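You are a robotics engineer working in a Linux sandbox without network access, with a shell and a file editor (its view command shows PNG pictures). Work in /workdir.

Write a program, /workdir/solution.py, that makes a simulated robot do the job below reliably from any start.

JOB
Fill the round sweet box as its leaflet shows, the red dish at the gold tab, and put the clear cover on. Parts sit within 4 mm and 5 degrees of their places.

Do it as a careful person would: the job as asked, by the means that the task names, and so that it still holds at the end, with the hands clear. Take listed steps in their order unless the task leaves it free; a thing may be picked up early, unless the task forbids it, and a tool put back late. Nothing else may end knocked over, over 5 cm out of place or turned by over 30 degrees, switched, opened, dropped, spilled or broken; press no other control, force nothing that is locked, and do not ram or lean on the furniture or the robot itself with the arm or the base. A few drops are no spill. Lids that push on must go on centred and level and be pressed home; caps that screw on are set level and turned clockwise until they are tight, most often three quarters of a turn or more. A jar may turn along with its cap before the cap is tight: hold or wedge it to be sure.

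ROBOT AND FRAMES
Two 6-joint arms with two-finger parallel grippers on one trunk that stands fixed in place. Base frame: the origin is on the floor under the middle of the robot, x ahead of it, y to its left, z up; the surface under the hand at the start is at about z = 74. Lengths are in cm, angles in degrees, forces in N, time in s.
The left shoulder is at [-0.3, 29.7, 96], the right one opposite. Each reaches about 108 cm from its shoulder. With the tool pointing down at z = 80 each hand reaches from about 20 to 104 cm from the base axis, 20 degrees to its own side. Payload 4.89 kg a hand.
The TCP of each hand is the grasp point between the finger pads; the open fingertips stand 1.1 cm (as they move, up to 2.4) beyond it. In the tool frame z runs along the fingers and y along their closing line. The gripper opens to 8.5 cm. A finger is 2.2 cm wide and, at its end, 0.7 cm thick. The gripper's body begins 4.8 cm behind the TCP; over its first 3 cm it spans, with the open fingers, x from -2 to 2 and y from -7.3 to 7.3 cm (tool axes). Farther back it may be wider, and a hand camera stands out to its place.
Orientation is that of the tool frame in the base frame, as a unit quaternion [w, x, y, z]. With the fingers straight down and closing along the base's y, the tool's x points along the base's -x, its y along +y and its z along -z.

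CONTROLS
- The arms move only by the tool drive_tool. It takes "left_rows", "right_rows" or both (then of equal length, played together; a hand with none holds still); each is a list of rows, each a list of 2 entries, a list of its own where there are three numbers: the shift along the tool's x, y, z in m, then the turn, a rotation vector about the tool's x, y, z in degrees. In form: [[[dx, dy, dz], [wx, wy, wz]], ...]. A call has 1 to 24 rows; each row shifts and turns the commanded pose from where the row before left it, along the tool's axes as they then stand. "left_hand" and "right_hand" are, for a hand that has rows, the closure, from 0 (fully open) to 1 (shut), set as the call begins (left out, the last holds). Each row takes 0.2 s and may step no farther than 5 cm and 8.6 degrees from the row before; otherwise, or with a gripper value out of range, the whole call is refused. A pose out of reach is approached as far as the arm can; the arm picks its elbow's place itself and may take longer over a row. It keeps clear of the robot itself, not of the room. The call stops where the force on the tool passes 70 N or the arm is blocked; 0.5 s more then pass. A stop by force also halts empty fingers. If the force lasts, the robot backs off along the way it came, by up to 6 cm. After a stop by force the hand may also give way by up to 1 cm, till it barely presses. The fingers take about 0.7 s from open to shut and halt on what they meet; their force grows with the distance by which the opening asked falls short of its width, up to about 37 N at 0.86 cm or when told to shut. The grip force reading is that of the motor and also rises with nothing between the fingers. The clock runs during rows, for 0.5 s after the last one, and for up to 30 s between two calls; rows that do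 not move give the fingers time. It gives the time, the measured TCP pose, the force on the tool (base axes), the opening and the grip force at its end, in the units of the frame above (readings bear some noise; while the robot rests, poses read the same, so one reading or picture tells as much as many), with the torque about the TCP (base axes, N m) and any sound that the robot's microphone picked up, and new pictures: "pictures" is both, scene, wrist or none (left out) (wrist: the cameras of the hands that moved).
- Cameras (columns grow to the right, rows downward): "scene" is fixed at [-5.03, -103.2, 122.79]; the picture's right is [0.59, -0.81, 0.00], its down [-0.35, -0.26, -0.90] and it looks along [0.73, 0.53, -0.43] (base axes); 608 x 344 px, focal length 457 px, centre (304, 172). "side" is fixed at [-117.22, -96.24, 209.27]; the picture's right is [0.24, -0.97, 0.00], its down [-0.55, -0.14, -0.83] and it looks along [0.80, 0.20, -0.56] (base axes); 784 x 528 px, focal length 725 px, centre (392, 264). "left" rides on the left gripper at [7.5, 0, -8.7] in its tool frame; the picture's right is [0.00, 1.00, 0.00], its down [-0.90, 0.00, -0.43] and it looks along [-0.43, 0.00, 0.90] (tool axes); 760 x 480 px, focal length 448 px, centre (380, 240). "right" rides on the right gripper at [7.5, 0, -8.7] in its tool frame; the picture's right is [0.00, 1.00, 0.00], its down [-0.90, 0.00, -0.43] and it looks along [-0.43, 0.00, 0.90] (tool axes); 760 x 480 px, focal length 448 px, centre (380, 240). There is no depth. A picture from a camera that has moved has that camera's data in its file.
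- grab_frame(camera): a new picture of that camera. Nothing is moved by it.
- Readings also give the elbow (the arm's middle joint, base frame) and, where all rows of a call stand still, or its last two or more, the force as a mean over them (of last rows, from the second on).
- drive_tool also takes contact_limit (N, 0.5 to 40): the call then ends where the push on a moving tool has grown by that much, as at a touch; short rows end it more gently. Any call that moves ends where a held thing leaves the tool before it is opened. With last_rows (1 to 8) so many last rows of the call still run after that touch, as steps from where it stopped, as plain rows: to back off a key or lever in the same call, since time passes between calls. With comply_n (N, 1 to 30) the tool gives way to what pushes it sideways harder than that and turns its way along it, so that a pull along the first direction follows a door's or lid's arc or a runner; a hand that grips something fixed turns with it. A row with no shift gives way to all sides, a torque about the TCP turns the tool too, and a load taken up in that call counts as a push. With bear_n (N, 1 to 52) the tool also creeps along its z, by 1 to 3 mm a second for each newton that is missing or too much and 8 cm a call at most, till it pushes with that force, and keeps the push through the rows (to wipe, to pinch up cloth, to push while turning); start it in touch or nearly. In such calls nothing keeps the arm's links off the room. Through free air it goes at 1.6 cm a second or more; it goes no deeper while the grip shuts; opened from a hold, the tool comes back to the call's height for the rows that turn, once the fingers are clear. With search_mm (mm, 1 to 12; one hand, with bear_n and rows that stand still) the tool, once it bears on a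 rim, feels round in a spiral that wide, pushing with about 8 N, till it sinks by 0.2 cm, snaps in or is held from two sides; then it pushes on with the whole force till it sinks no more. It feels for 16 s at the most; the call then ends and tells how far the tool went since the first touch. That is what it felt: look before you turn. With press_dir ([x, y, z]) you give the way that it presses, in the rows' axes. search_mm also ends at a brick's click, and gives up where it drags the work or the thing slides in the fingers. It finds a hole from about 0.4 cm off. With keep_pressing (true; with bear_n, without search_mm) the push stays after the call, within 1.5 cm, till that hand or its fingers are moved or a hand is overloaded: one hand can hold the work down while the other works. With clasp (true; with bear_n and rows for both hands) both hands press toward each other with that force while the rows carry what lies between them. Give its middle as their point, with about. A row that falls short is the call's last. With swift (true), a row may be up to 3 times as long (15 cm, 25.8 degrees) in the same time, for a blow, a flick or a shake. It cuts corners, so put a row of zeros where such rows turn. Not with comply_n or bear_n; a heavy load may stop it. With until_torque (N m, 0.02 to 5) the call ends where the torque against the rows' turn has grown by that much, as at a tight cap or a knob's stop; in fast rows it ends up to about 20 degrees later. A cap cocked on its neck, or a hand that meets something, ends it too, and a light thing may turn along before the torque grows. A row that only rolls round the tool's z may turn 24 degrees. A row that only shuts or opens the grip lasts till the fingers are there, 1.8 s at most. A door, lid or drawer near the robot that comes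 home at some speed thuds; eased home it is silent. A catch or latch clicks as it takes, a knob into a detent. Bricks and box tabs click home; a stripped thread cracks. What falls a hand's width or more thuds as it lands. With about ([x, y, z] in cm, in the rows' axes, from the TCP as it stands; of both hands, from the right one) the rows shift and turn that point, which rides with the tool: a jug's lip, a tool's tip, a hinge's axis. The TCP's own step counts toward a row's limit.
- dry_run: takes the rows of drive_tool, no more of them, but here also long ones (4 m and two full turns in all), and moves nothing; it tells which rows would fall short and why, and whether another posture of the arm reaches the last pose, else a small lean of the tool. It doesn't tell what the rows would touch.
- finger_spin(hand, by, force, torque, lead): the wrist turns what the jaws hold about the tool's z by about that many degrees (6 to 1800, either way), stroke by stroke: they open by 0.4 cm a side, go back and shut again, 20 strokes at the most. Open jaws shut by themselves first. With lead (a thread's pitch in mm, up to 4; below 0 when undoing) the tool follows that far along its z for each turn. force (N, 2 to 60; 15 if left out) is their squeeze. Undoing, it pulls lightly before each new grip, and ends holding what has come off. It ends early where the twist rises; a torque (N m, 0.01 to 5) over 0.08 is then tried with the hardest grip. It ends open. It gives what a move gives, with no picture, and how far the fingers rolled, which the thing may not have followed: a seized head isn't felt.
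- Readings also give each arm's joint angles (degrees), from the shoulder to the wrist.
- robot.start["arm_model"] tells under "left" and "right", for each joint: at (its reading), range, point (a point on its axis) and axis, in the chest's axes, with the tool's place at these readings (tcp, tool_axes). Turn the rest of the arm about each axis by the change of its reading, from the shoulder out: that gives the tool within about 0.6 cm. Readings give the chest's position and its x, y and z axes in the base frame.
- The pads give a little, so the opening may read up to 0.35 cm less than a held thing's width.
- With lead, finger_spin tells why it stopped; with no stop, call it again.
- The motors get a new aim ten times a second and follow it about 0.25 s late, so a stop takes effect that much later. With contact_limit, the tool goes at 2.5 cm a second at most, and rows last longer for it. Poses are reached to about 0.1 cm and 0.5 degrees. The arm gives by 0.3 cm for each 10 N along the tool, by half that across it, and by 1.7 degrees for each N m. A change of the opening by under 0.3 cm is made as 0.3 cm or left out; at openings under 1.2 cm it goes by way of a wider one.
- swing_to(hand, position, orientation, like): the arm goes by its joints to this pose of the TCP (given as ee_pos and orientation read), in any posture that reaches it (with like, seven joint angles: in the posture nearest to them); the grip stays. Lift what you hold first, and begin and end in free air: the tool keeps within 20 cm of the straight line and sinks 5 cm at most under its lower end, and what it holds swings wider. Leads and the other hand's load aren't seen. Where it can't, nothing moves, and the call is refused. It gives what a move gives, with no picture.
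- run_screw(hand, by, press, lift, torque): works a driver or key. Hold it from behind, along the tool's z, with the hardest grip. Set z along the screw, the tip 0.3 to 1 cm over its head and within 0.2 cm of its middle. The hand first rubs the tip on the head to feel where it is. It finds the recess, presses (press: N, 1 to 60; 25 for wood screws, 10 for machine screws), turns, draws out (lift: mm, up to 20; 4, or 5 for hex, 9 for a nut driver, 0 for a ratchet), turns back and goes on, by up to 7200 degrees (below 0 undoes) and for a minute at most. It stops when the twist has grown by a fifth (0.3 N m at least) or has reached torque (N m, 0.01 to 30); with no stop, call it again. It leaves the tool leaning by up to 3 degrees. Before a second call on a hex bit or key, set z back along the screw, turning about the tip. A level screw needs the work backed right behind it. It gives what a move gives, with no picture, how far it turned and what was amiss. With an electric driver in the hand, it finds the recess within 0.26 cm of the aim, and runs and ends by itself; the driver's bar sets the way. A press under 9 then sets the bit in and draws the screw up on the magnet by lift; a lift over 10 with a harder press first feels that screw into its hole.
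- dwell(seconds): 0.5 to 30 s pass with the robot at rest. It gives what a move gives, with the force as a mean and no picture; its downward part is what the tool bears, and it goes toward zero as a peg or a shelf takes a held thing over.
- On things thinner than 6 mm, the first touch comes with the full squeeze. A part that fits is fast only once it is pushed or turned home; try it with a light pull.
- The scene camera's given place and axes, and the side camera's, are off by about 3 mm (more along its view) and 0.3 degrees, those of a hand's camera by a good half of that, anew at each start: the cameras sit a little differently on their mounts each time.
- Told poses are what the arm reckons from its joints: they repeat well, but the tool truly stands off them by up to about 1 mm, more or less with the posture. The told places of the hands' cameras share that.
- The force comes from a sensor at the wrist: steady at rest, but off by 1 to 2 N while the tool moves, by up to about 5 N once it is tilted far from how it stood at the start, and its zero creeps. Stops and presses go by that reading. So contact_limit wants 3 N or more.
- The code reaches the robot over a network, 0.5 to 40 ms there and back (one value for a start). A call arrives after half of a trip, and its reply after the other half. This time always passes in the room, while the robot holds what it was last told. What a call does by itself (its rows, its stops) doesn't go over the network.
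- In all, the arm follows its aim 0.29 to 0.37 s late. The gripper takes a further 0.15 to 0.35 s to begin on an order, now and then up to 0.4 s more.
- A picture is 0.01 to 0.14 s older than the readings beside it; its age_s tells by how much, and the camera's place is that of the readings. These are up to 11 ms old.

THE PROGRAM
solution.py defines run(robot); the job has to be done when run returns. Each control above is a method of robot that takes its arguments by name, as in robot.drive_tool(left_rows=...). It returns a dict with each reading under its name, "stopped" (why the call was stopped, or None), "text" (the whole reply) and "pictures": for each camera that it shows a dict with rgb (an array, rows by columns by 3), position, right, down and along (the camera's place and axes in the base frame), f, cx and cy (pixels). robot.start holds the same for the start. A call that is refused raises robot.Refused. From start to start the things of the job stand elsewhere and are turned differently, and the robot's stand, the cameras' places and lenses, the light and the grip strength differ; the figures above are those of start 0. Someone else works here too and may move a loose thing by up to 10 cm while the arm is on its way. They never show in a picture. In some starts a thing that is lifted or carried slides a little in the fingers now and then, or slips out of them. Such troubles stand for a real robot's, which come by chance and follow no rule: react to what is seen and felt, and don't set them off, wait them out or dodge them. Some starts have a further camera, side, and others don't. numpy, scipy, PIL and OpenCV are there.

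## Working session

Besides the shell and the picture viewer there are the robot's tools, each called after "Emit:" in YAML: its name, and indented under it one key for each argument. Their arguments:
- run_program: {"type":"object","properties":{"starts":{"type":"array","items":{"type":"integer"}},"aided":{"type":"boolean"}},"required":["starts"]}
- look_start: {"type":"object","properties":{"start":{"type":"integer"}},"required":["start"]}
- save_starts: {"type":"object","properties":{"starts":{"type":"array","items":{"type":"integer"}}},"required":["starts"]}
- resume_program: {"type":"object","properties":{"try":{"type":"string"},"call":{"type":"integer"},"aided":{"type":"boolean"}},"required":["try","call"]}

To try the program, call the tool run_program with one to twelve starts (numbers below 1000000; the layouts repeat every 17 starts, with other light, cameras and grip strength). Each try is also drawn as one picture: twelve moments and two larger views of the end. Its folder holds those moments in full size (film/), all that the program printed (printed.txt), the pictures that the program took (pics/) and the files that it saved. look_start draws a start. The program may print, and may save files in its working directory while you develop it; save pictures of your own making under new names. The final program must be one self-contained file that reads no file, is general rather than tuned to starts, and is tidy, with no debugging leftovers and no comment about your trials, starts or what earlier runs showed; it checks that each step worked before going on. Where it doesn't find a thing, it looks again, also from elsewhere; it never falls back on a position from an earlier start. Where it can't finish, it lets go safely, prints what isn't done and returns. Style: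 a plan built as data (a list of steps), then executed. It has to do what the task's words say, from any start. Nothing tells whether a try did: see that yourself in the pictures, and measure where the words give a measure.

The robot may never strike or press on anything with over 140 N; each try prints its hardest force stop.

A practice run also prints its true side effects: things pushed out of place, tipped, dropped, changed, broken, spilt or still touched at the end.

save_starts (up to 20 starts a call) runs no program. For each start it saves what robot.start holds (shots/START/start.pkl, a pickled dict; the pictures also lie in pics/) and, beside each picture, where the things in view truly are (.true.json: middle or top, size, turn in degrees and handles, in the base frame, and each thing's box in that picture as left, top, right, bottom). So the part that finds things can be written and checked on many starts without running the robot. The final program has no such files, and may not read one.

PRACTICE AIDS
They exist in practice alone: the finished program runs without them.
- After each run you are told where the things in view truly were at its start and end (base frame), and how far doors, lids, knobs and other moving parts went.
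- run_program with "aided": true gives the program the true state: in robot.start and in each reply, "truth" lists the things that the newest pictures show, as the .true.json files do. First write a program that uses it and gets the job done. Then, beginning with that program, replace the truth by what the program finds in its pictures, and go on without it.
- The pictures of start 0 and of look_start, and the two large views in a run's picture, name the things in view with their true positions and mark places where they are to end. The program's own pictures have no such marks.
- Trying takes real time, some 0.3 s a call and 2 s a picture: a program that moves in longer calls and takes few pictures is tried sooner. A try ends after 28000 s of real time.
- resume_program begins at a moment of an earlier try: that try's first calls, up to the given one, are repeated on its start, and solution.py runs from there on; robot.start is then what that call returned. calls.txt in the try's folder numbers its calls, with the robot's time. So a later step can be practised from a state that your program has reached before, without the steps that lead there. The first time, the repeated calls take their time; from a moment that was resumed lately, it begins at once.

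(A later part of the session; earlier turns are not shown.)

```bash
cd /workdir && ls && wc -l src/*.py dev/*.py && cat dev/build.sh && cat src/a_geometry.py src/b_shapes.py
```

```text
dev
pics
runs
shots
solution.py
src
start0
   91 src/a_geometry.py
  135 src/b_shapes.py
  345 src/c_vision.py
  139 src/d_arm.py
  124 src/e_handling.py
  435 src/f_job.py
   29 dev/colors.py
   22 dev/cover.py
   27 dev/exp1.py
   29 dev/exp2.py
   52 dev/fitbox.py
   52 dev/fitdish.py
   39 dev/fitpot.py
   23 dev/geo.py
   21 dev/leaf.py
   42 dev/lib0.py
   15 dev/mont.py
   20 dev/t1.py
   19 dev/t2.py
   22 dev/t3.py
   15 dev/t4.py
   13 dev/truth.py
   53 dev/vis.py
   75 dev/wrap.py
 1837 total
#!/bin/sh
cd /workdir
if [ "$1" = final ]; then cat src/*.py > solution.py; else cat src/*.py dev/wrap.py $1 > solution.py; fi
python3 -c "import ast;ast.parse(open('solution.py').read());exec(open('solution.py').read())" && echo built
"""Fill the round sweet box as its leaflet shows and put the clear cover on.

The right hand does the work. Its camera finds each part by fitting the part's
known outline to the picture: on the table, in the fingers and in the box.
Lengths are in cm, angles in degrees, forces in N; poses are 4 x 4 matrices.
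"""
import math
from dataclasses import dataclass, replace

import cv2
import numpy as np
from scipy.spatial import ConvexHull
from scipy.spatial.transform import Rotation

TABLE = 74.0
SECTOR = 360 / 7
RING_ORDER = ("red", "orange", "yellow", "green", "blue", "purple", "pink")  # anticlockwise from the tab
BOX_FLOOR = 0.72
SLOT_RADIUS = 6.42
DISH_HEIGHT = 3.85
FULL_GAP = 8.52
UP = np.array([0.0, 0.0, 1.0])


# ---------------------------------------------------------------- poses

def frame(position=(0, 0, 0), yaw=0.0):
    """The level pose at a position, turned about the vertical."""
    return motion([*position, 0, 0, yaw])


def motion(steps):
    """Poses from six-vectors: a shift, then a rotation vector."""
    steps = np.asarray(steps, float)
    poses = np.zeros(steps.shape[:-1] + (4, 4))
    turns = Rotation.from_rotvec(steps[..., 3:].reshape(-1, 3), degrees=True)
    poses[..., :3, :3] = turns.as_matrix().reshape(steps.shape[:-1] + (3, 3))
    poses[..., :3, 3] = steps[..., :3]
    poses[..., 3, 3] = 1
    return poses


def step_between(a, b):
    """The six-vector that leads from pose a to pose b, in the axes of a."""
    relative = np.linalg.inv(a) @ b
    return np.r_[relative[:3, 3], Rotation.from_matrix(relative[:3, :3]).as_rotvec(degrees=True)]


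def moved(pose, steps, axes):
    """A pose after steps that are taken in the given axes."""
    return axes @ motion(steps) @ np.linalg.inv(axes) @ pose


def shifted(pose, shift):
    return frame(shift) @ pose


def at_height(pose, z):
    return shifted(pose, UP * (z - pose[2, 3]))


def levelled(pose, z):
    return frame((*pose[:2, 3], z), heading(pose[:3, 0]))


def carried(pose, points):
    """Points of a body in the frame that its pose, or each of its poses, is given in."""
    return points @ np.swapaxes(pose[..., :3, :3], -1, -2) + pose[..., None, :3, 3]


def wrapped(angle):
    return (angle + 180) % 360 - 180


def heading(vector):
    return math.degrees(math.atan2(vector[1], vector[0]))


def direction(angle):
    return np.array([math.cos(math.radians(angle)), math.sin(math.radians(angle)), 0.0])


def lean(pose):
    """The angle between a pose's z axis and the vertical."""
    return math.degrees(math.acos(np.clip(pose[2, 2], -1, 1)))


def apart(a, b):
    """The level distance between two poses."""
    return float(np.linalg.norm(a[:2, 3] - b[:2, 3]))


# ---------------------------------------------------------------- what the parts look like

ANY, FAR, NEAR = (-math.inf, math.inf), (0.03, math.inf), (-math.inf, -0.15)


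@dataclass
class Marks:
    """Points of a part at which a picture shows something known.

    Kinds: "tint" is a patch of a colour, "edge" a change of colour, "lip" an edge that is brighter
    on the side of the normal, "line" a thin gold strip. A point counts only where the ray from the
    camera runs along its normal, per unit of descent, by an amount within slopes.
    """
    kind: str
    points: np.ndarray
    normals: np.ndarray
    weight: float = 1.0
    slopes: tuple = ANY
    width: float = 0.12
    tint: str = ""
    bevel: float = 0.0           # 1 at an upper rim, -1 at a lower one
    top_only: bool = False       # not to be seen from below


@dataclass
class Shape:
    marks: list
    top_marks: list              # those that still show once it is in the box
    solids: list                 # its convex pieces, each by its corners
    tint: str
    radius: float
    height: float
    pattern: tuple               # the height at which its tint shows from above, and (from, to, weight) of radii
    core: tuple = (1.9, 2.6)     # the height and radius of a ball that shows its tint from all sides
    is_round: bool = False
    most_lean: float = 180       # at which it can come to rest
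    opaque: list = None          # the pieces that hide what is behind them, if not all do


def circle(radius, z, count=49):
    angles = (np.arange(count) + 0.5) * 2 * np.pi / count
    normals = np.stack([np.cos(angles), np.sin(angles), 0 * angles], 1)
    return normals * radius + UP * z, normals


def drum(radius, bottom, top):
    return np.vstack([circle(radius, z, 21)[0] for z in (bottom, top)])


def wedge(inset, z):
    """The outline of a dish: a flat inner face, two sides and an outer arc, with round corners."""
    half, corner, middle = math.pi / 7, 0.67, 6.27
    outer, inner, side = 9.04 - corner, 3.5 + corner, 0.145 + corner
    along, across = np.array([math.cos(half), math.sin(half)]), np.array([math.sin(half), -math.cos(half)])
    start = along * (inner - side * across[0]) / along[0] + side * across
    end = along * math.sqrt(outer ** 2 - side ** 2) + side * across
    arc, flank = math.atan2(end[1], end[0]), math.pi / 2 + half
    half_outline = (
        [((inner, start[1] * t), math.pi) for t in np.linspace(0.1, 0.9, 5)]
        + [(start, (math.pi + flank) / 2)]
        + [(start + (end - start) * t, flank) for t in np.linspace(0.03, 0.97, 14)]
        + [(end, angle) for angle in np.linspace(flank, arc, 5)[1:-1]]
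        + [((outer * math.cos(angle), outer * math.sin(angle)), angle) for angle in np.linspace(arc, 0.02, 11)])
    points = np.array([(x - middle, y * sign, z) for sign in (1, -1) for (x, y), _ in half_outline])
    normals = np.array([(math.cos(a), math.sin(a) * sign, 0) for sign in (1, -1) for _, a in half_outline])
    return points + normals * (corner - inset), normals


def dish_shape(colour):
    top = DISH_HEIGHT
    rim = [Marks("lip", *wedge(0.22, top), 1.5, width=0.11, top_only=True),
           Marks("edge", *wedge(0, top), 1.0, FAR, width=0.11, bevel=1),
           Marks("tint", *wedge(0.12, top), 1.0, tint=colour)]
    body = [Marks("edge", *wedge(0.06, 0.1), 0.5, NEAR, bevel=-1),
            Marks("tint", *wedge(0.2, 0.4), 0.5, NEAR, tint=colour),
            Marks("tint", *wedge(1.1, top), 0.3, tint=colour),
            Marks("tint", *wedge(-0.3, top + 0.2), -1.0, FAR, tint=colour),
            Marks("tint", *wedge(-0.3, -0.2), -0.7, NEAR, tint=colour)]
    solids = [np.vstack([wedge(0, 0)[0], wedge(0, top)[0]])]
    return Shape(rim + body, rim, solids, colour, 4.1, top, (2.8, [(0, 3, 1), (5.5, 7, -1)]))


def pot_shape():
    lid = [Marks("edge", *circle(3.2, 3.4), 1.5, top_only=True),
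           Marks("edge", *circle(0.87, 5.22, 16), 0.4, FAR, bevel=1, top_only=True),
           Marks("tint", *circle(2.8, 3.45), 1.0, tint="white"),
           Marks("tint", *circle(0.6, 4.8, 12), 0.8, tint="yellow", top_only=True)]
    body = [Marks("edge", *circle(3.2, 0.45), 0.3, NEAR, bevel=-1),
            Marks("tint", *circle(3.6, 3.4), -1.0, FAR, tint="white")]
    solids = [drum(3.2, 0, 3.5), drum(0.9, 3.5, 5.3)]
    return Shape(lid + body, lid, solids, "white", 3.2, 5.3, (3.4, [(1.3, 2.9, 1), (4.5, 6, -1)]), is_round=True)


def cover_shape():
    marks = [Marks("line", *circle(10.18, 0.32, 119), 2.0, width=0.42),
             Marks("edge", *circle(1.6, 6.26, 24), 0.4, NEAR),
             Marks("edge", *circle(1.33, 8.45, 24), 0.3, FAR, bevel=1),
             Marks("tint", *circle(1.3, 6.7, 16), 0.6, NEAR, tint="gold")]
    knob = drum(1.5, 6.2, 8.6)
    band = np.stack([circle(radius, z, 28)[0] for radius in (10, 10.4) for z in (0, 0.5)], 1)
    return Shape(marks, marks, [drum(10.3, 0, 6.3), knob], "gold", 10.3, 8.6,
                 (0.3, [(9.95, 10.4, 1), (9, 9.6, -0.5), (10.8, 11.4, -0.5)]), core=(7.3, 1.4), is_round=True,
                 most_lean=35, opaque=[knob, *np.concatenate([band, np.roll(band, 1, 0)], 1)])


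def box_shape():
    spokes = [(direction((k + 0.5) * SECTOR), r) for k in range(7) for r in np.linspace(3.8, 8.6, 13)]
    dividers = (np.array([way * r + UP * 1.83 for way, r in spokes]),
                np.array([np.cross(UP, way) for way, _ in spokes]))
    flanks = [(sign, t) for sign in (1, -1) for t in np.linspace(0.1, 0.85, 7)]
    tab_edge = np.array([(12.4 - 1.8 * t, 1.45 * t * sign, 0.35) for sign, t in flanks])
    tab_normals = np.array([(0.63, 0.78 * sign, 0) for sign, _ in flanks])
    tab_middle = tab_edge * (1, 0.4, 1) - (0.15, 0, 0)
    marks = [Marks("line", *dividers, 1.5, width=0.3),
             Marks("edge", *circle(9.83, 2.3, 119), 0.6, (0.55, math.inf)),
             Marks("edge", *circle(10.6, BOX_FLOOR + 0.03, 119), 0.8, (-0.25, 0.43)),
             Marks("edge", *circle(9.41, BOX_FLOOR + 0.01, 119), 0.3, (0.08, math.inf)),
             Marks("edge", *circle(9.41, 2.15, 119), 0.5, (-1.2, -0.08)),
             Marks("tint", *circle(9.68, 2.3), 1.0, tint="red"),
             Marks("tint", *circle(11.0, 0), -0.5, (-math.inf, 0.4), tint="red"),
             Marks("edge", tab_edge, tab_normals, 0.3),
             Marks("tint", tab_middle, tab_normals, 0.5, tint="gold"),
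             Marks("tint", tab_edge + 0.4 * tab_normals, tab_normals, -0.3, tint="gold")]
    return Shape(marks, marks, [drum(10.6, 0, BOX_FLOOR), drum(9.85, 0, 2.3)], "red", 10.6, 2.3,
                 (1.8, [(9.2, 10.2, 1), (4, 8, -0.5), (11.8, 13, -0.5)]))


SHAPES = {colour: dish_shape(colour) for colour in RING_ORDER}
SHAPES.update(pot=pot_shape(), cover=cover_shape(), box=box_shape())

# The place of each part in the frame of the box, whose x axis points at the tab.
PLACES = {colour: frame(direction(k * SECTOR) * SLOT_RADIUS + UP * BOX_FLOOR, k * SECTOR)
          for k, colour in enumerate(RING_ORDER)}
PLACES.update(pot=frame(UP * BOX_FLOOR), cover=frame(UP * BOX_FLOOR))
```

```bash
cd /workdir && cat src/c_vision.py
```

```text
# ---------------------------------------------------------------- pictures

# Hue, its tolerance and the least saturation of each colour, with the light balanced on the wood.
TINTS = {"red": (1, 11, 0.33), "orange": (23, 7, 0.48), "yellow": (48, 9, 0.5), "green": (115, 38, 0.24),
         "blue": (217, 17, 0.33), "purple": (278, 24, 0.24), "pink": (335, 11, 0.2), "gold": (45, 12, 0.46)}
HIDDEN = 1e4
WOOD_CHROMA = np.array([0.125, -0.24])     # log of red and of blue over green


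def ramp(value, middle, width):
    return np.clip((value - middle) / width + 0.5, 0, 1)


def fingertip(gap):
    """How far the fingertips stand beyond the TCP at an opening."""
    return float(np.interp(gap, (0, 1.7, 3.4, 5.6, 7.2, FULL_GAP), (2.4, 2.36, 2.26, 1.92, 1.51, 1.03)))


def finger_blocks(gap):
    """Convex blocks, in the tool frame, that enclose the fingers and their links."""
    tip, blocks = fingertip(gap), []
    for sign in (1, -1):
        for slices in (((1.1, 0.1, 0.75, tip), (1.1, 0.1, 1.5, tip - 3.9)),
                       ((1.4, 0.2, 2.0, tip - 3.9), (1.9, -0.2, 4.0, tip - 7.0))):
            blocks.append(np.array([(x, sign * (gap / 2 + y), z) for half, inner, outer, z in slices
                                    for x in (half, -half) for y in (inner, outer)]))
    return blocks


class View:
    """One picture, with its camera and, for the hand's camera, the tool's pose and the fingers."""

    def __init__(self, picture, tool=None, gap=FULL_GAP, correction=np.eye(4)):
        self.told = camera_pose(picture)
        self.camera = self.told @ correction
        self.focal = picture["f"]
        self.centre = np.array([picture["cx"], picture["cy"]]) - 0.5
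        self.colour = self.balanced(cv2.GaussianBlur(np.asarray(picture["rgb"], np.float32), (0, 0), 0.8))
        self.hue, self.saturation, self.value = cv2.split(cv2.cvtColor(self.colour + 3, cv2.COLOR_RGB2HSV))
        self.tints = {}
        self.fingers = np.full(self.hue.shape, HIDDEN, np.float32)
        self.fingers[3:-3, 3:-3] = 0
        if tool is not None:
            for block in finger_blocks(gap):
                self.paint(self.fingers, carried(tool, block), HIDDEN)

    @staticmethod
    def balanced(colour):
        coarse = colour[::4, ::4].reshape(-1, 3) + 6
        chroma = np.log(coarse[:, ::2] / coarse[:, 1:2])
        wood = (np.abs(chroma - WOOD_CHROMA) < 0.14).all(1) & (coarse[:, 1] > 70) & (coarse[:, 0] < 255)
        if wood.mean() < 0.05:
            return colour
        red, blue = np.exp(WOOD_CHROMA - np.median(chroma[wood], 0))
        return colour * np.float32([red, 1, blue])

    def tint(self, name):
        """How well each pixel agrees with a colour, from 0 to 1."""
        if name not in self.tints:
            if name == "white":
                level = np.percentile(self.value[::4, ::4], 75)
                likeness = (1 - ramp(self.saturation, 0.19, 0.08)) * ramp(self.value, 0.5 * level, 0.2 * level)
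            else:
                hue, tolerance, least = TINTS[name]
                likeness = ((1 - ramp(np.abs(wrapped(self.hue - hue)), tolerance + 2, 6))
                            * ramp(self.saturation, least, 0.12) * ramp(self.saturation * self.value, 12, 8))
            self.tints[name] = likeness.astype(np.float32)
        return self.tints[name]

    def project(self, points, camera=None):
        camera = self.camera if camera is None else camera
        local = (points - camera[:3, 3]) @ camera[:3, :3]
        return self.centre + self.focal * local[..., :2] / np.maximum(local[..., 2:], 0.5)

    def paint(self, image, corners, value):
        hull = cv2.convexHull(np.clip(self.project(corners), -9000, 9000).round().astype(np.int32))
        cv2.fillConvexPoly(image, hull, float(value))
        cv2.polylines(image, [hull], True, float(value), 5)

    def screen(self, things):
        """For each pixel, the height below which the fingers or these things hide what is there."""
        layers = []
        for name, pose in things.items():
            for body in SHAPES[name].opaque or SHAPES[name].solids:
                corners = carried(pose, body)
                low, high = corners[:, 2].min(), corners[:, 2].max()
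                layers += [(0.3 * low + 0.7 * high, corners), (high, corners[corners[:, 2] > (low + high) / 2])]
        image = np.zeros_like(self.fingers)
        for height, corners in sorted(layers, key=lambda layer: layer[0]):
            self.paint(image, corners, height)
        return np.maximum(image, self.fingers)


def camera_pose(picture):
    pose = np.eye(4)
    pose[:3, :3] = Rotation.from_matrix(np.array([picture[k] for k in ("right", "down", "along")]).T).as_matrix()
    pose[:3, 3] = picture["position"]
    return pose


def sample(image, pixels, outside=0.0):
    grid = pixels.reshape(-1, pixels.shape[-2], 2).astype(np.float32)
    values = cv2.remap(image, grid, None, cv2.INTER_LINEAR, borderMode=cv2.BORDER_CONSTANT, borderValue=outside)
    return values.reshape(pixels.shape[:-1] + image.shape[2:])


def goldness(colour):
    return np.minimum(colour[..., 0], colour[..., 1] * 1.15) - colour[..., 2]


# ---------------------------------------------------------------- fitting outlines to pictures

@dataclass
class Sight:
    """Marks of a body, to be matched with what one picture shows in front of a screen."""
    view: View
    marks: list
    screen: np.ndarray

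    def shown(self, points):
        """The pixels of points, and whether nothing hides them."""
        pixels = self.view.project(points)
        return pixels, sample(self.screen, pixels, HIDDEN) < points[..., 2] + 0.3

    def facing(self, marks, poses):
        rays = marks.points - carried(np.linalg.inv(poses), self.view.camera[None, :3, 3])
        descent = -rays[..., 2] + 1e-9
        slope = (rays * marks.normals).sum(-1) / descent
        return (slope > marks.slopes[0]) & (slope < marks.slopes[1]) & ((descent > 2) | (not marks.top_only))

    def score(self, poses):
        """How well the picture shows the body at each pose: about 1 at best, 0 for nothing."""
        view, total = self.view, 0
        for marks in self.marks:
            pixels, shown = self.shown(carried(poses, marks.points))
            if marks.kind == "tint":
                value = sample(view.tint(marks.tint), pixels)
            else:
                across = marks.width * (marks.normals + UP * marks.bevel * 0.7)
                inner, outer = (sample(view.colour, view.project(carried(poses, marks.points + side * across)))
                                for side in (-1, 1))
                level = (inner + outer).mean(-1) / 2 + 25
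                if marks.kind == "edge":
                    value = np.tanh(np.linalg.norm(outer - inner, axis=-1) / level / 0.45)
                elif marks.kind == "lip":
                    value = np.tanh((outer.max(-1) - inner.max(-1)) / level / 0.25)
                else:
                    beside = np.maximum(goldness(inner), goldness(outer))
                    value = np.tanh(np.maximum(goldness(sample(view.colour, pixels)) - beside, 0) / level / 0.2)
            facing = self.facing(marks, poses)
            value = np.where(shown, value, 0.25)
            total = total + marks.weight * ((value * facing).sum(-1) + 0.25) / (facing.sum(-1) + 1)
        return total / sum(max(marks.weight, 0) for marks in self.marks)

    def in_view(self, pose):
        """The share of the body's marks that nothing else hides."""
        return float(self.shown(carried(pose, np.vstack([marks.points for marks in self.marks])))[1].mean())

    def edges(self, pose, reach):
        """Looks across each visible outline point for the edge: (points, pixels, normals, strong)."""
        view, found = self.view, []
        offsets = np.arange(-reach - 4, reach + 4.01, 0.5)
        for marks in self.marks:
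            if marks.kind == "tint":
                continue
            pixels, shown = self.shown(carried(pose, marks.points))
            use = self.facing(marks, pose) & shown
            if not use.any():
                continue
            points, normals, pixels = marks.points[use], marks.normals[use], pixels[use]
            along = view.project(carried(pose, points + 0.1 * np.cross(UP, normals))) - pixels
            along /= np.linalg.norm(along, axis=1, keepdims=True) + 1e-9
            across = along[:, ::-1] * (1, -1)
            scale = ((view.project(carried(pose, points + 0.1 * normals)) - pixels) * across).sum(1) * 10
            across *= np.sign(scale)[:, None]
            line = pixels[:, None] + offsets[:, None] * across[:, None]
            profile = sum(sample(view.colour, line + k * along[:, None]) for k in (-2, 0, 2)) / 3
            level = profile.mean((1, 2)) + 25
            if marks.kind == "line":
                beside = (np.abs(scale) * marks.width)[:, None, None] * across[:, None]
                middle, left, right = (goldness(sample(view.colour, line + k * beside)) for k in (0, -1, 1))
                response = (2 * goldness(profile) + middle) / 3 - (left + right) / 2
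                blur = max(1.0, float(np.median(np.abs(scale))) * marks.width * 0.6)
                response = cv2.GaussianBlur(response.astype(np.float32), (0, 0), blur, sigmaY=0.01)
            else:
                change = np.zeros_like(profile)
                change[:, 2:-2] = profile[:, 4:] - profile[:, :-4]
                response = np.linalg.norm(change, axis=-1)
                if marks.kind == "lip":
                    brightest = profile.max(-1)
                    response[:, 2:-2] *= brightest[:, 4:] > brightest[:, :-4]
            crest = (response >= np.roll(response, 1, 1)) & (response >= np.roll(response, -1, 1))
            worth = response * crest * np.exp(-0.5 * (offsets / reach) ** 2) * (np.abs(offsets) <= reach)
            peak, rows = worth.argmax(1).clip(1, len(offsets) - 2), np.arange(len(points))
            before, at, after = (response[rows, peak + k] for k in (-1, 0, 1))
            exact = offsets[peak] + np.clip(0.25 * (after - before) / (2 * at - before - after + 1e-6), -0.3, 0.3)
            strong = (worth.max(1) > 0) & (at > 0.07 * level)
            found.append((points, pixels + exact[:, None] * across, across, strong))
        if not found:
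            return np.zeros((0, 3)), np.zeros((0, 2)), np.zeros((0, 2)), np.zeros(0, bool)
        return tuple(np.concatenate(column) for column in zip(*found))


@dataclass
class Fit:
    pose: np.ndarray
    score: float
    agreement: float     # the share of the visible outline that lies on an edge
    count: int           # the number of points that do


def total_score(sights, poses):
    return sum(sight.score(poses) for sight in sights) / len(sights)


def climb(sights, seeds, spread, axes=None, pivot=0.0, rounds=5, count=90):
    """Searches round each seed for a better score, in given axes or its own; gives the poses, best first."""
    random = np.random.default_rng(0)
    poses = np.array(seeds)
    spread = np.array(spread, float)
    for _ in range(rounds):
        steps = random.normal(size=(len(poses), count, 6)) * spread
        steps[:, 0] = 0
        trials = moved(poses[:, None], steps, poses[:, None] @ frame(UP * pivot) if axes is None else axes)
        scores = total_score(sights, trials.reshape(-1, 4, 4)).reshape(len(poses), count)
        poses = trials[np.arange(len(poses)), scores.argmax(1)]
        spread = spread * 0.55
    return poses[np.argsort(-scores.max(1))]


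def robust_solve(residuals, start, sigma, rounds=4):
    """Gauss-Newton with outliers damped, drawn toward zero; entries with sigma 0 stay."""
    x, free = np.array(start, float), np.flatnonzero(sigma)
    for _ in range(rounds):
        error = residuals(x)
        slopes = np.stack([(residuals(x + 0.01 * np.eye(len(x))[k]) - error) / 0.01 for k in free], 1)
        weights = 0.25 / (1 + (error / 0.8) ** 2)
        pull = 1 / np.asarray(sigma)[free] ** 2
        x[free] -= np.linalg.solve((slopes.T * weights) @ slopes + np.diag(pull),
                                   (slopes.T * weights) @ error + pull * x[free])
    return x


def misfit(view, edges, pose, camera=None):
    """By how many pixels a body's outline misses the edges that were found for it."""
    points, pixels, across, strong = edges
    return ((view.project(carried(pose, points), camera) - pixels) * across).sum(1)[strong]


def refine(sights, pose, sigma, axes=None, start=None):
    """Moves a pose until the outline lies on the edges; sigma tells how freely, along each axis."""
    axes = pose if axes is None else axes
    step = np.zeros(6) if start is None else step_between(axes, start @ np.linalg.inv(pose) @ axes)
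    for reach in (5, 3, 2, 2):
        found = [(sight.view, sight.edges(moved(pose, step, axes), reach)) for sight in sights]

        def residuals(x):
            return np.concatenate([misfit(view, edges, moved(pose, x, axes)) for view, edges in found])

        step = robust_solve(residuals, step, sigma)
    count = int((np.abs(residuals(step)) < 1.2).sum())
    visible = sum(len(edges[0]) for _, edges in found)
    pose = moved(pose, step, axes)
    return Fit(pose, float(total_score(sights, pose[None])[0]), count / max(visible, 1), count)


def calibrate(sights, pose):
    """From several sights of the box: how the camera sits off its told place, and the box's pose."""
    found = []
    for sight in sights:
        rough = climb([sight], [pose] * 3, (0.25, 0.25, 0.15, 0, 0, 0.7))[0]
        found.append((sight.view, sight.edges(refine([sight], rough, (1, 1, 0.3, 0, 0, 3)).pose, 2)))

    def residuals(x):
        return np.concatenate([misfit(view, edges, pose @ motion(x[6:]), view.told @ motion(x[:6]))
                               for view, edges in found])

    x = robust_solve(residuals, np.zeros(12), [0.2] * 6 + [1, 1, 0, 0, 0, 3], rounds=15)
    return motion(x[:6]), pose @ motion(x[6:]), float(np.median(np.abs(residuals(x))))


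def likely_spots(sights, tint, rings, middle, within, heights, most=3):
    """Points near a middle, at some heights over the table, round which a colour shows in a pattern of rings."""
    widest = max(outer for _, outer, _ in rings)
    cell = 0.25 if widest > 8 else 0.4
    ticks = np.arange(-within - widest, within + widest, cell)
    size = int(widest / cell) + 1
    radii = np.hypot(*np.mgrid[-size:size + 1, -size:size + 1]) * cell
    masks = [((radii >= inner) & (radii <= outer), weight) for inner, outer, weight in rings]
    kernel = sum(mask * weight / mask.sum() for mask, weight in masks).astype(np.float32)
    grid = np.stack(np.meshgrid(TABLE + np.array(heights), middle[1] + ticks, middle[0] + ticks, indexing="ij")[::-1], -1)
    response = np.zeros(grid.shape[:-1], np.float32)
    for sight in sights:
        for layer, points in zip(response, grid):
            pixels, shown = sight.shown(points)
            layer += cv2.filter2D(sample(sight.view.tint(tint), pixels) * shown, -1, kernel) / len(sights)
    response[np.linalg.norm(grid[..., :2] - middle[:2], axis=-1) > within] = 0
    spots = []
    while len(spots) < most and response.max() > 0.06:
        spots.append(grid[np.unravel_index(response.argmax(), response.shape)])
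        response[np.linalg.norm((grid - spots[-1])[..., :2], axis=-1) < 4] = 0
    return spots


def standing_freedom(shape, shift, turn):
    return (shift, shift, 0, 0, 0, 0 if shape.is_round else turn)


def full_freedom(shape, shift, turn):
    return (shift, shift, shift, turn, turn, 0 if shape.is_round else turn)


def detect(sight, shape, middle, within):
    """Fits of a shape that stands on the table within some distance of a point, best first."""
    yaws = [0] if shape.is_round else np.arange(14) * SECTOR / 2
    height, rings = shape.pattern
    fits = []
    for spot in likely_spots([sight], shape.tint, rings, middle, within, [height]):
        seeds = [frame((*spot[:2], TABLE), yaw) for yaw in yaws]
        seeds = climb([sight], seeds, standing_freedom(shape, 0.5, 8), rounds=2, count=max(50, 200 // len(yaws)))
        best = climb([sight], seeds[:4], standing_freedom(shape, 0.25, 4))[0]
        fits.append(refine([sight], best, standing_freedom(shape, 1, 10)))
    return sorted(fits, key=lambda fit: -fit.score)


def detect_anyhow(sights, shape, middle, within):
    """Fits, from several views, of a shape that may lean, lie or rest on something, best first."""
    height, radius = shape.core
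    random, count = np.random.default_rng(0), 800 if shape.is_round else 3000
    leans = np.arccos(random.uniform(math.cos(math.radians(shape.most_lean)), 1, count))
    first, last = random.uniform(0, 2 * np.pi, (2, count))
    turns = np.tile(np.eye(4), (count, 1, 1))
    turns[:, :3, :3] = Rotation.from_euler("ZYZ", np.c_[first, leans, last]).as_matrix()
    rings = [(0, radius, 1), (2 * radius, 2.5 * radius, -1)]
    fits = []
    for spot in likely_spots(sights, shape.tint, rings, middle, within, height + np.arange(7)):
        seeing = [sight for sight in sights if sight.shown(spot[None])[1][0]] or sights
        seeds = frame(spot) @ turns @ frame(-UP * height)
        seeds = seeds[np.argsort(-total_score(seeing, seeds))[:24]]
        seeds = climb(seeing, seeds, full_freedom(shape, 0.5, 9), pivot=height, rounds=3, count=50)
        seeds = climb(seeing, seeds[:6], full_freedom(shape, 0.3, 6), pivot=height, rounds=4)
        best = climb(seeing, seeds[:2], full_freedom(shape, 0.12, 2), pivot=height, rounds=3)[0]
        fits.append(refine(seeing, best, full_freedom(shape, 0.5, 5)))
    return sorted(fits, key=lambda fit: -fit.score)
```

```bash
cd /workdir && cat src/d_arm.py src/e_handling.py
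```

```text
# ---------------------------------------------------------------- the arm

DOWN = np.diag([-1.0, 1.0, -1.0, 1.0])     # the tool pointing down and closing along y
SHOULDER = np.array([6.0, -42.0, 96.0])    # on the axis of the right arm's first joint
ARM_LENGTH, WRIST_OUT, WRIST_ASIDE, HAND_LENGTH = 80.8, 10.0, 13.4, 24.2
ROLL_LIMIT = 172
STILL = [[0, 0, 0], [0, 0, 0]]
STRAIGHT = np.zeros((2, 2))


class Trouble(Exception):
    """Something did not go as planned."""


def bearing(position):
    """The heading of the arm's plane while the tool is at a position."""
    offset = position[:2] - SHOULDER[:2]
    return heading(offset) - math.degrees(math.asin(min(WRIST_ASIDE / np.linalg.norm(offset), 1)))


def posture(tool):
    """A tool pose as its position, its tilt about x and y, and the roll of the wrist."""
    axis = np.cross(-UP, tool[:3, 2])
    tilt = axis / max(np.linalg.norm(axis), 1e-9) * lean(tool @ DOWN)
    upright = motion([0, 0, 0, *-tilt]) @ tool @ DOWN
    return np.r_[tool[:3, 3], tilt[:2], wrapped(bearing(tool[:3, 3]) - heading(upright[:3, 0]))]


def tool_pose(numbers):
    return motion([*numbers[:5], 0]) @ frame(yaw=bearing(numbers[:3]) - numbers[5]) @ DOWN


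def reachable(tool, rise=0.0):
    """The pose with the roll in range, leaning outward if that is needed to reach it, or this far above it."""
    numbers = posture(tool)
    numbers[5] = np.clip(numbers[5], -ROLL_LIMIT, ROLL_LIMIT)
    wrist = tool[:3, 3] - HAND_LENGTH * tool[:3, 2] + rise * UP - SHOULDER
    out = math.sqrt(max(wrist[0] ** 2 + wrist[1] ** 2 - WRIST_ASIDE ** 2, 0))
    excess = max(out - WRIST_OUT - math.sqrt(ARM_LENGTH ** 2 - wrist[2] ** 2), 0)
    axis = np.cross(-UP, direction(bearing(tool[:3, 3])))
    numbers[3:5] += axis[:2] * min(math.degrees(excess / HAND_LENGTH), 35)
    return tool_pose(numbers)


def swerve(bend, share):
    """How far a bent way lies off the straight one; a bend is a level pull near each of its ends."""
    return 3 * share * (1 - share) * ((1 - share) * bend[..., 0, :] + share * bend[..., 1, :])


def hand_points(gap):
    """Points on the outside of the fingers, the gripper's body, the camera and the wrist, in the tool frame."""
    fingers = [(x, sign * (gap / 2 + side * (0.7 + 0.2 * up)), fingertip(gap) - up)
               for x in (-1.1, 0, 1.1) for sign in (1, -1) for side in (0, 1) for up in range(4)]
    body = [(x, y * (gap / 2 + 3), z) for x in (-2.5, 2.5) for y in (-1, -0.5, 0, 0.5, 1) for z in (-4.8, -8)]
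    camera = [(x, y, z) for x in (6, 10) for y in (-3, 3) for z in (-6.5, -11)]
    return np.vstack([fingers, body, camera, drum(5, -24, -14)])


class Arm:
    """The right arm, with its gripper and its camera."""

    def __init__(self, robot):
        self.robot = robot
        self.correction = np.eye(4)
        self.read(robot.start)

    def read(self, reply):
        w, x, y, z = reply["right_orientation"]
        self.tool = np.eye(4)
        self.tool[:3, :3] = Rotation.from_quat([x, y, z, w]).as_matrix()
        self.tool[:3, 3] = reply["right_ee_pos"]
        self.gap = reply["right_finger_gap"]

    def drive(self, rows, **options):
        """Plays rows and tells why they were stopped, if they were."""
        try:
            reply = self.robot.drive_tool(right_rows=rows, **options)
        except self.robot.Refused as refusal:
            raise Trouble(f"a move was refused: {refusal}") from None
        self.read(reply)
        return reply["stopped"]

    def glide(self, target, pace, bend=STRAIGHT, **options):
        """Goes to a pose, easing in and out, and tells why it was stopped, if it was."""
        start = posture(self.tool)
        way = posture(target) - start

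        def steps(first, shares):
            poses = [first] + [tool_pose(start + way * share + np.r_[swerve(bend, share), 0, 0, 0, 0]) for share in shares]
            return np.array([step_between(a, b) for a, b in zip(poses, poses[1:])])

        shares = np.linspace(0, 1, 25)
        sizes = np.linalg.norm(steps(self.tool, shares[1:]).reshape(-1, 2, 3), axis=-1)
        progress = np.r_[0, np.cumsum((sizes / (pace, 7.5)).max(1) + 1e-3)]     # in rows at full pace
        calls = math.ceil(progress[-1] / 21)
        count = math.ceil(progress[-1] / calls) + 2
        speeds = np.minimum(np.minimum(np.arange(count) + 1, count - np.arange(count)), 3)
        for call in range(calls):
            stations = (call + np.cumsum(speeds) / speeds.sum()) / calls * progress[-1]
            rows = [[(step[:3] / 100).tolist(), step[3:].tolist()]
                    for step in steps(self.tool, np.interp(stations, progress, shares))]
            stopped = self.drive(rows + [STILL], **options)
            if stopped:
                return stopped
        return None

    def move(self, target, pace=3.5, bend=STRAIGHT):
        """Goes to a pose through free air."""
        for bend in (bend, STRAIGHT, STRAIGHT):
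            stopped = self.glide(target, pace, bend)
            if stopped:
                raise Trouble(stopped)
            miss = step_between(self.tool, target)
            if np.linalg.norm(miss[:3]) < 0.3 and np.linalg.norm(miss[3:]) < 1.5:
                return
        raise Trouble("a pose is out of reach")

    def rise_to(self, z, pace=2.0):
        if self.tool[2, 3] < z - 0.25:
            self.move(reachable(at_height(self.tool, z)), pace)

    def feel_to(self, target, force, pace=0.25):
        """Goes slowly to a pose and tells whether a touch ended the move."""
        return bool(self.glide(target, pace, contact_limit=force))

    def rest(self):
        self.drive([STILL] * 4)

    def open_to(self, gap):
        if abs(gap - self.gap) > 0.25:
            self.drive([STILL] * 2, right_hand=float(np.clip(1 - gap / FULL_GAP, 0, 1)))

    def look(self):
        picture = self.robot.grab_frame(camera="right")["pictures"]["right"]
        return View(picture, self.tool, self.gap, self.correction)

    def look_from_afar(self):
        return View(self.robot.grab_frame(camera="scene")["pictures"]["scene"])

# ---------------------------------------------------------------- grasps and ways

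CLEARANCE = 1.4      # of a carried part over what it passes
FACES = {name: [ConvexHull(solid).equations for solid in shape.solids] for name, shape in SHAPES.items()}


@dataclass
class Grip:
    """A way to hold a part: the pads close on a middle point, with the TCP some way behind that."""
    middle: tuple
    back: float
    width: float
    yaws: tuple              # of the tool on the part
    pitches: tuple = (0,)    # about the closing line
    cost: float = 0.0
    fits_box: bool = True    # whether the part can be put in its place like this

    @property
    def opening(self):
        return max(self.width + 1.15, min(self.width + 2.6, 5.5))


ALL_ROUND, STEEP = tuple(range(0, 360, 15)), tuple(range(-135, 136, 15))
DISH_GRIPS = [Grip((0, 0, 1.9), 2.2, 5.57, (90, -90)),
              Grip((0, 0, 1.9), 2.7, 5.57, (90, -90), cost=1.5),
              Grip((0, 0, 1.9), 1.9, 5.57, (90, -90), (-30, -15, 15, 30), 2, False),
              Grip((0, 0, 1.9), 1.0, 5.57, (90, -90), STEEP, 3, False),
              *(Grip((0.46, -0.54 * sign, 1.9), 2.3, 6.53, (sign * SECTOR / 2, sign * SECTOR / 2 + 180),
                     (-15, 0, 15), 5, False) for sign in (1, -1))]
GRIPS = {colour: DISH_GRIPS for colour in RING_ORDER}
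GRIPS["pot"] = [Grip((0, 0, 4.4), 1.7, 1.75, ALL_ROUND), Grip((0, 0, 1.75), 1.0, 6.35, ALL_ROUND, STEEP, 3, False)]
GRIPS["cover"] = [Grip((0, 0, 7.4), 1.65, 2.65, ALL_ROUND)]


def pitched(angle):
    return motion([0, 0, 0, 0, angle, 0])


def lowest(name, pose):
    return min(carried(pose, solid)[:, 2].min() for solid in SHAPES[name].solids)


def room(points, things):
    """About how far points stay from the table and from things; below zero, they reach into them."""
    least = points[:, 2].min() - TABLE
    for name, pose in things.items():
        local = carried(np.linalg.inv(pose), points)
        least = min(least, *((local @ faces[:, :3].T + faces[:, 3]).max(1).min() for faces in FACES[name]))
    return least


def strain(tool, gap, things):
    """How awkward a tool pose is: leaning, above all away from the robot, at the wrist's limit or touching."""
    tilt = lean(tool @ DOWN)
    away = max(-tool[:3, 2] @ direction(bearing(tool[:3, 3])), 0)
    return (tilt / 10 + max(tilt - 45, 0) + 8 * away + 0.4 * max(abs(posture(tool)[5]) + tilt / 2 - ROLL_LIMIT, 0)
            + 14 * max(0.25 - room(carried(tool, hand_points(gap)), things), 0))


def best_grasp(name, things, failed):
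    """The grip that suits a part as it lies, with the tool's pose in the part's frame."""
    pose, place = things[name], things["box"] @ PLACES[name]
    options = []
    for grip in GRIPS[name]:
        for yaw in grip.yaws:
            for pitch in grip.pitches:
                hand = frame(grip.middle, yaw) @ pitched(pitch) @ frame(UP * grip.back) @ DOWN
                tool = pose @ hand
                if lean(tool @ DOWN) > 55:
                    continue
                roll = posture(tool)[5]
                cost = grip.cost + abs(pitch) / 8 + 2 * (pitch < -30) + strain(tool, grip.opening, things)
                cost += 4 * sum(np.linalg.norm(step_between(tool, other) / (1, 1, 1, 20, 20, 20)) < 1 for other in failed)
                if grip.fits_box and not SHAPES[name].is_round:
                    last = posture(place @ hand)[5]
                    cost += abs(last - roll) / 300 + 8 * (abs(last) > ROLL_LIMIT - 4)
                else:
                    cost += abs(roll) / 200
                options.append((cost, grip, hand))
    if not options:
        raise Trouble(f"there is no way to take the {name} part as it lies")
    return min(options, key=lambda option: option[0])[1:]


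def depth_in(area, points):
    """How far level points lie inside the convex hull of an area's corners."""
    sides = ConvexHull(area).equations
    return -(points @ sides[:, :2].T + sides[:, 2]).max(-1)


def best_way(name, start, end, things, area):
    """The bend of a way that keeps a part over bare table where it can, and the height that its foot needs."""
    shares = np.linspace(0, 1, 41)[:, None]
    span = np.linalg.norm(end - start)
    bends = np.random.default_rng(0).normal(size=(3000, 1, 2, 2)) * np.linspace(0, 0.8 * span, 3000)[:, None, None, None]
    ways = start + (end - start) * shares + swerve(bends, shares)
    radius = SHAPES[name].radius
    risk = 1 + 30 * (depth_in(np.vstack([area, start, end]), ways) < -0.5)
    for other, pose in things.items():
        margin = 1.5 if other == "cover" else -1
        over = np.linalg.norm(ways - pose[:2, 3], axis=-1) < SHAPES[other].radius + radius + margin
        risk = risk + over * (2 if other == "box" else 4)
    best = (risk[:, 1:] * np.linalg.norm(np.diff(ways, axis=1), axis=-1)).sum(1).argmin()
    tops = [TABLE + DISH_HEIGHT]
    for other, pose in things.items():
        for solid in SHAPES[other].solids:
            corners = carried(pose, solid)
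            if np.linalg.norm(ways[best, :, None] - corners[:, :2], axis=-1).min() < radius + 1.2:
                tops.append(corners[:, 2].max())
    return bends[best, 0], max(tops) + CLEARANCE


def bare_spot(name, near, things, area):
    """A point of the table with room to stand a part on, within easy reach."""
    ticks = np.arange(-50, 50, 2.0)
    points = np.stack(np.meshgrid(ticks, ticks), -1).reshape(-1, 2) + near
    free = np.min([np.linalg.norm(points - pose[:2, 3], axis=1) - SHAPES[other].radius - SHAPES[name].radius
                   for other, pose in things.items()], 0)
    depth = depth_in(area, points)
    reach = np.linalg.norm(points - SHOULDER[:2], axis=1)
    worth = (np.minimum(free, 7) + np.minimum(depth, 4) + 10 * np.minimum(np.minimum(free - 1, depth), 0)
             - np.linalg.norm(points - near, axis=1) / 20 - np.maximum(np.abs(reach - 62) - 14, 0) / 4)
    return points[worth.argmax()]
```

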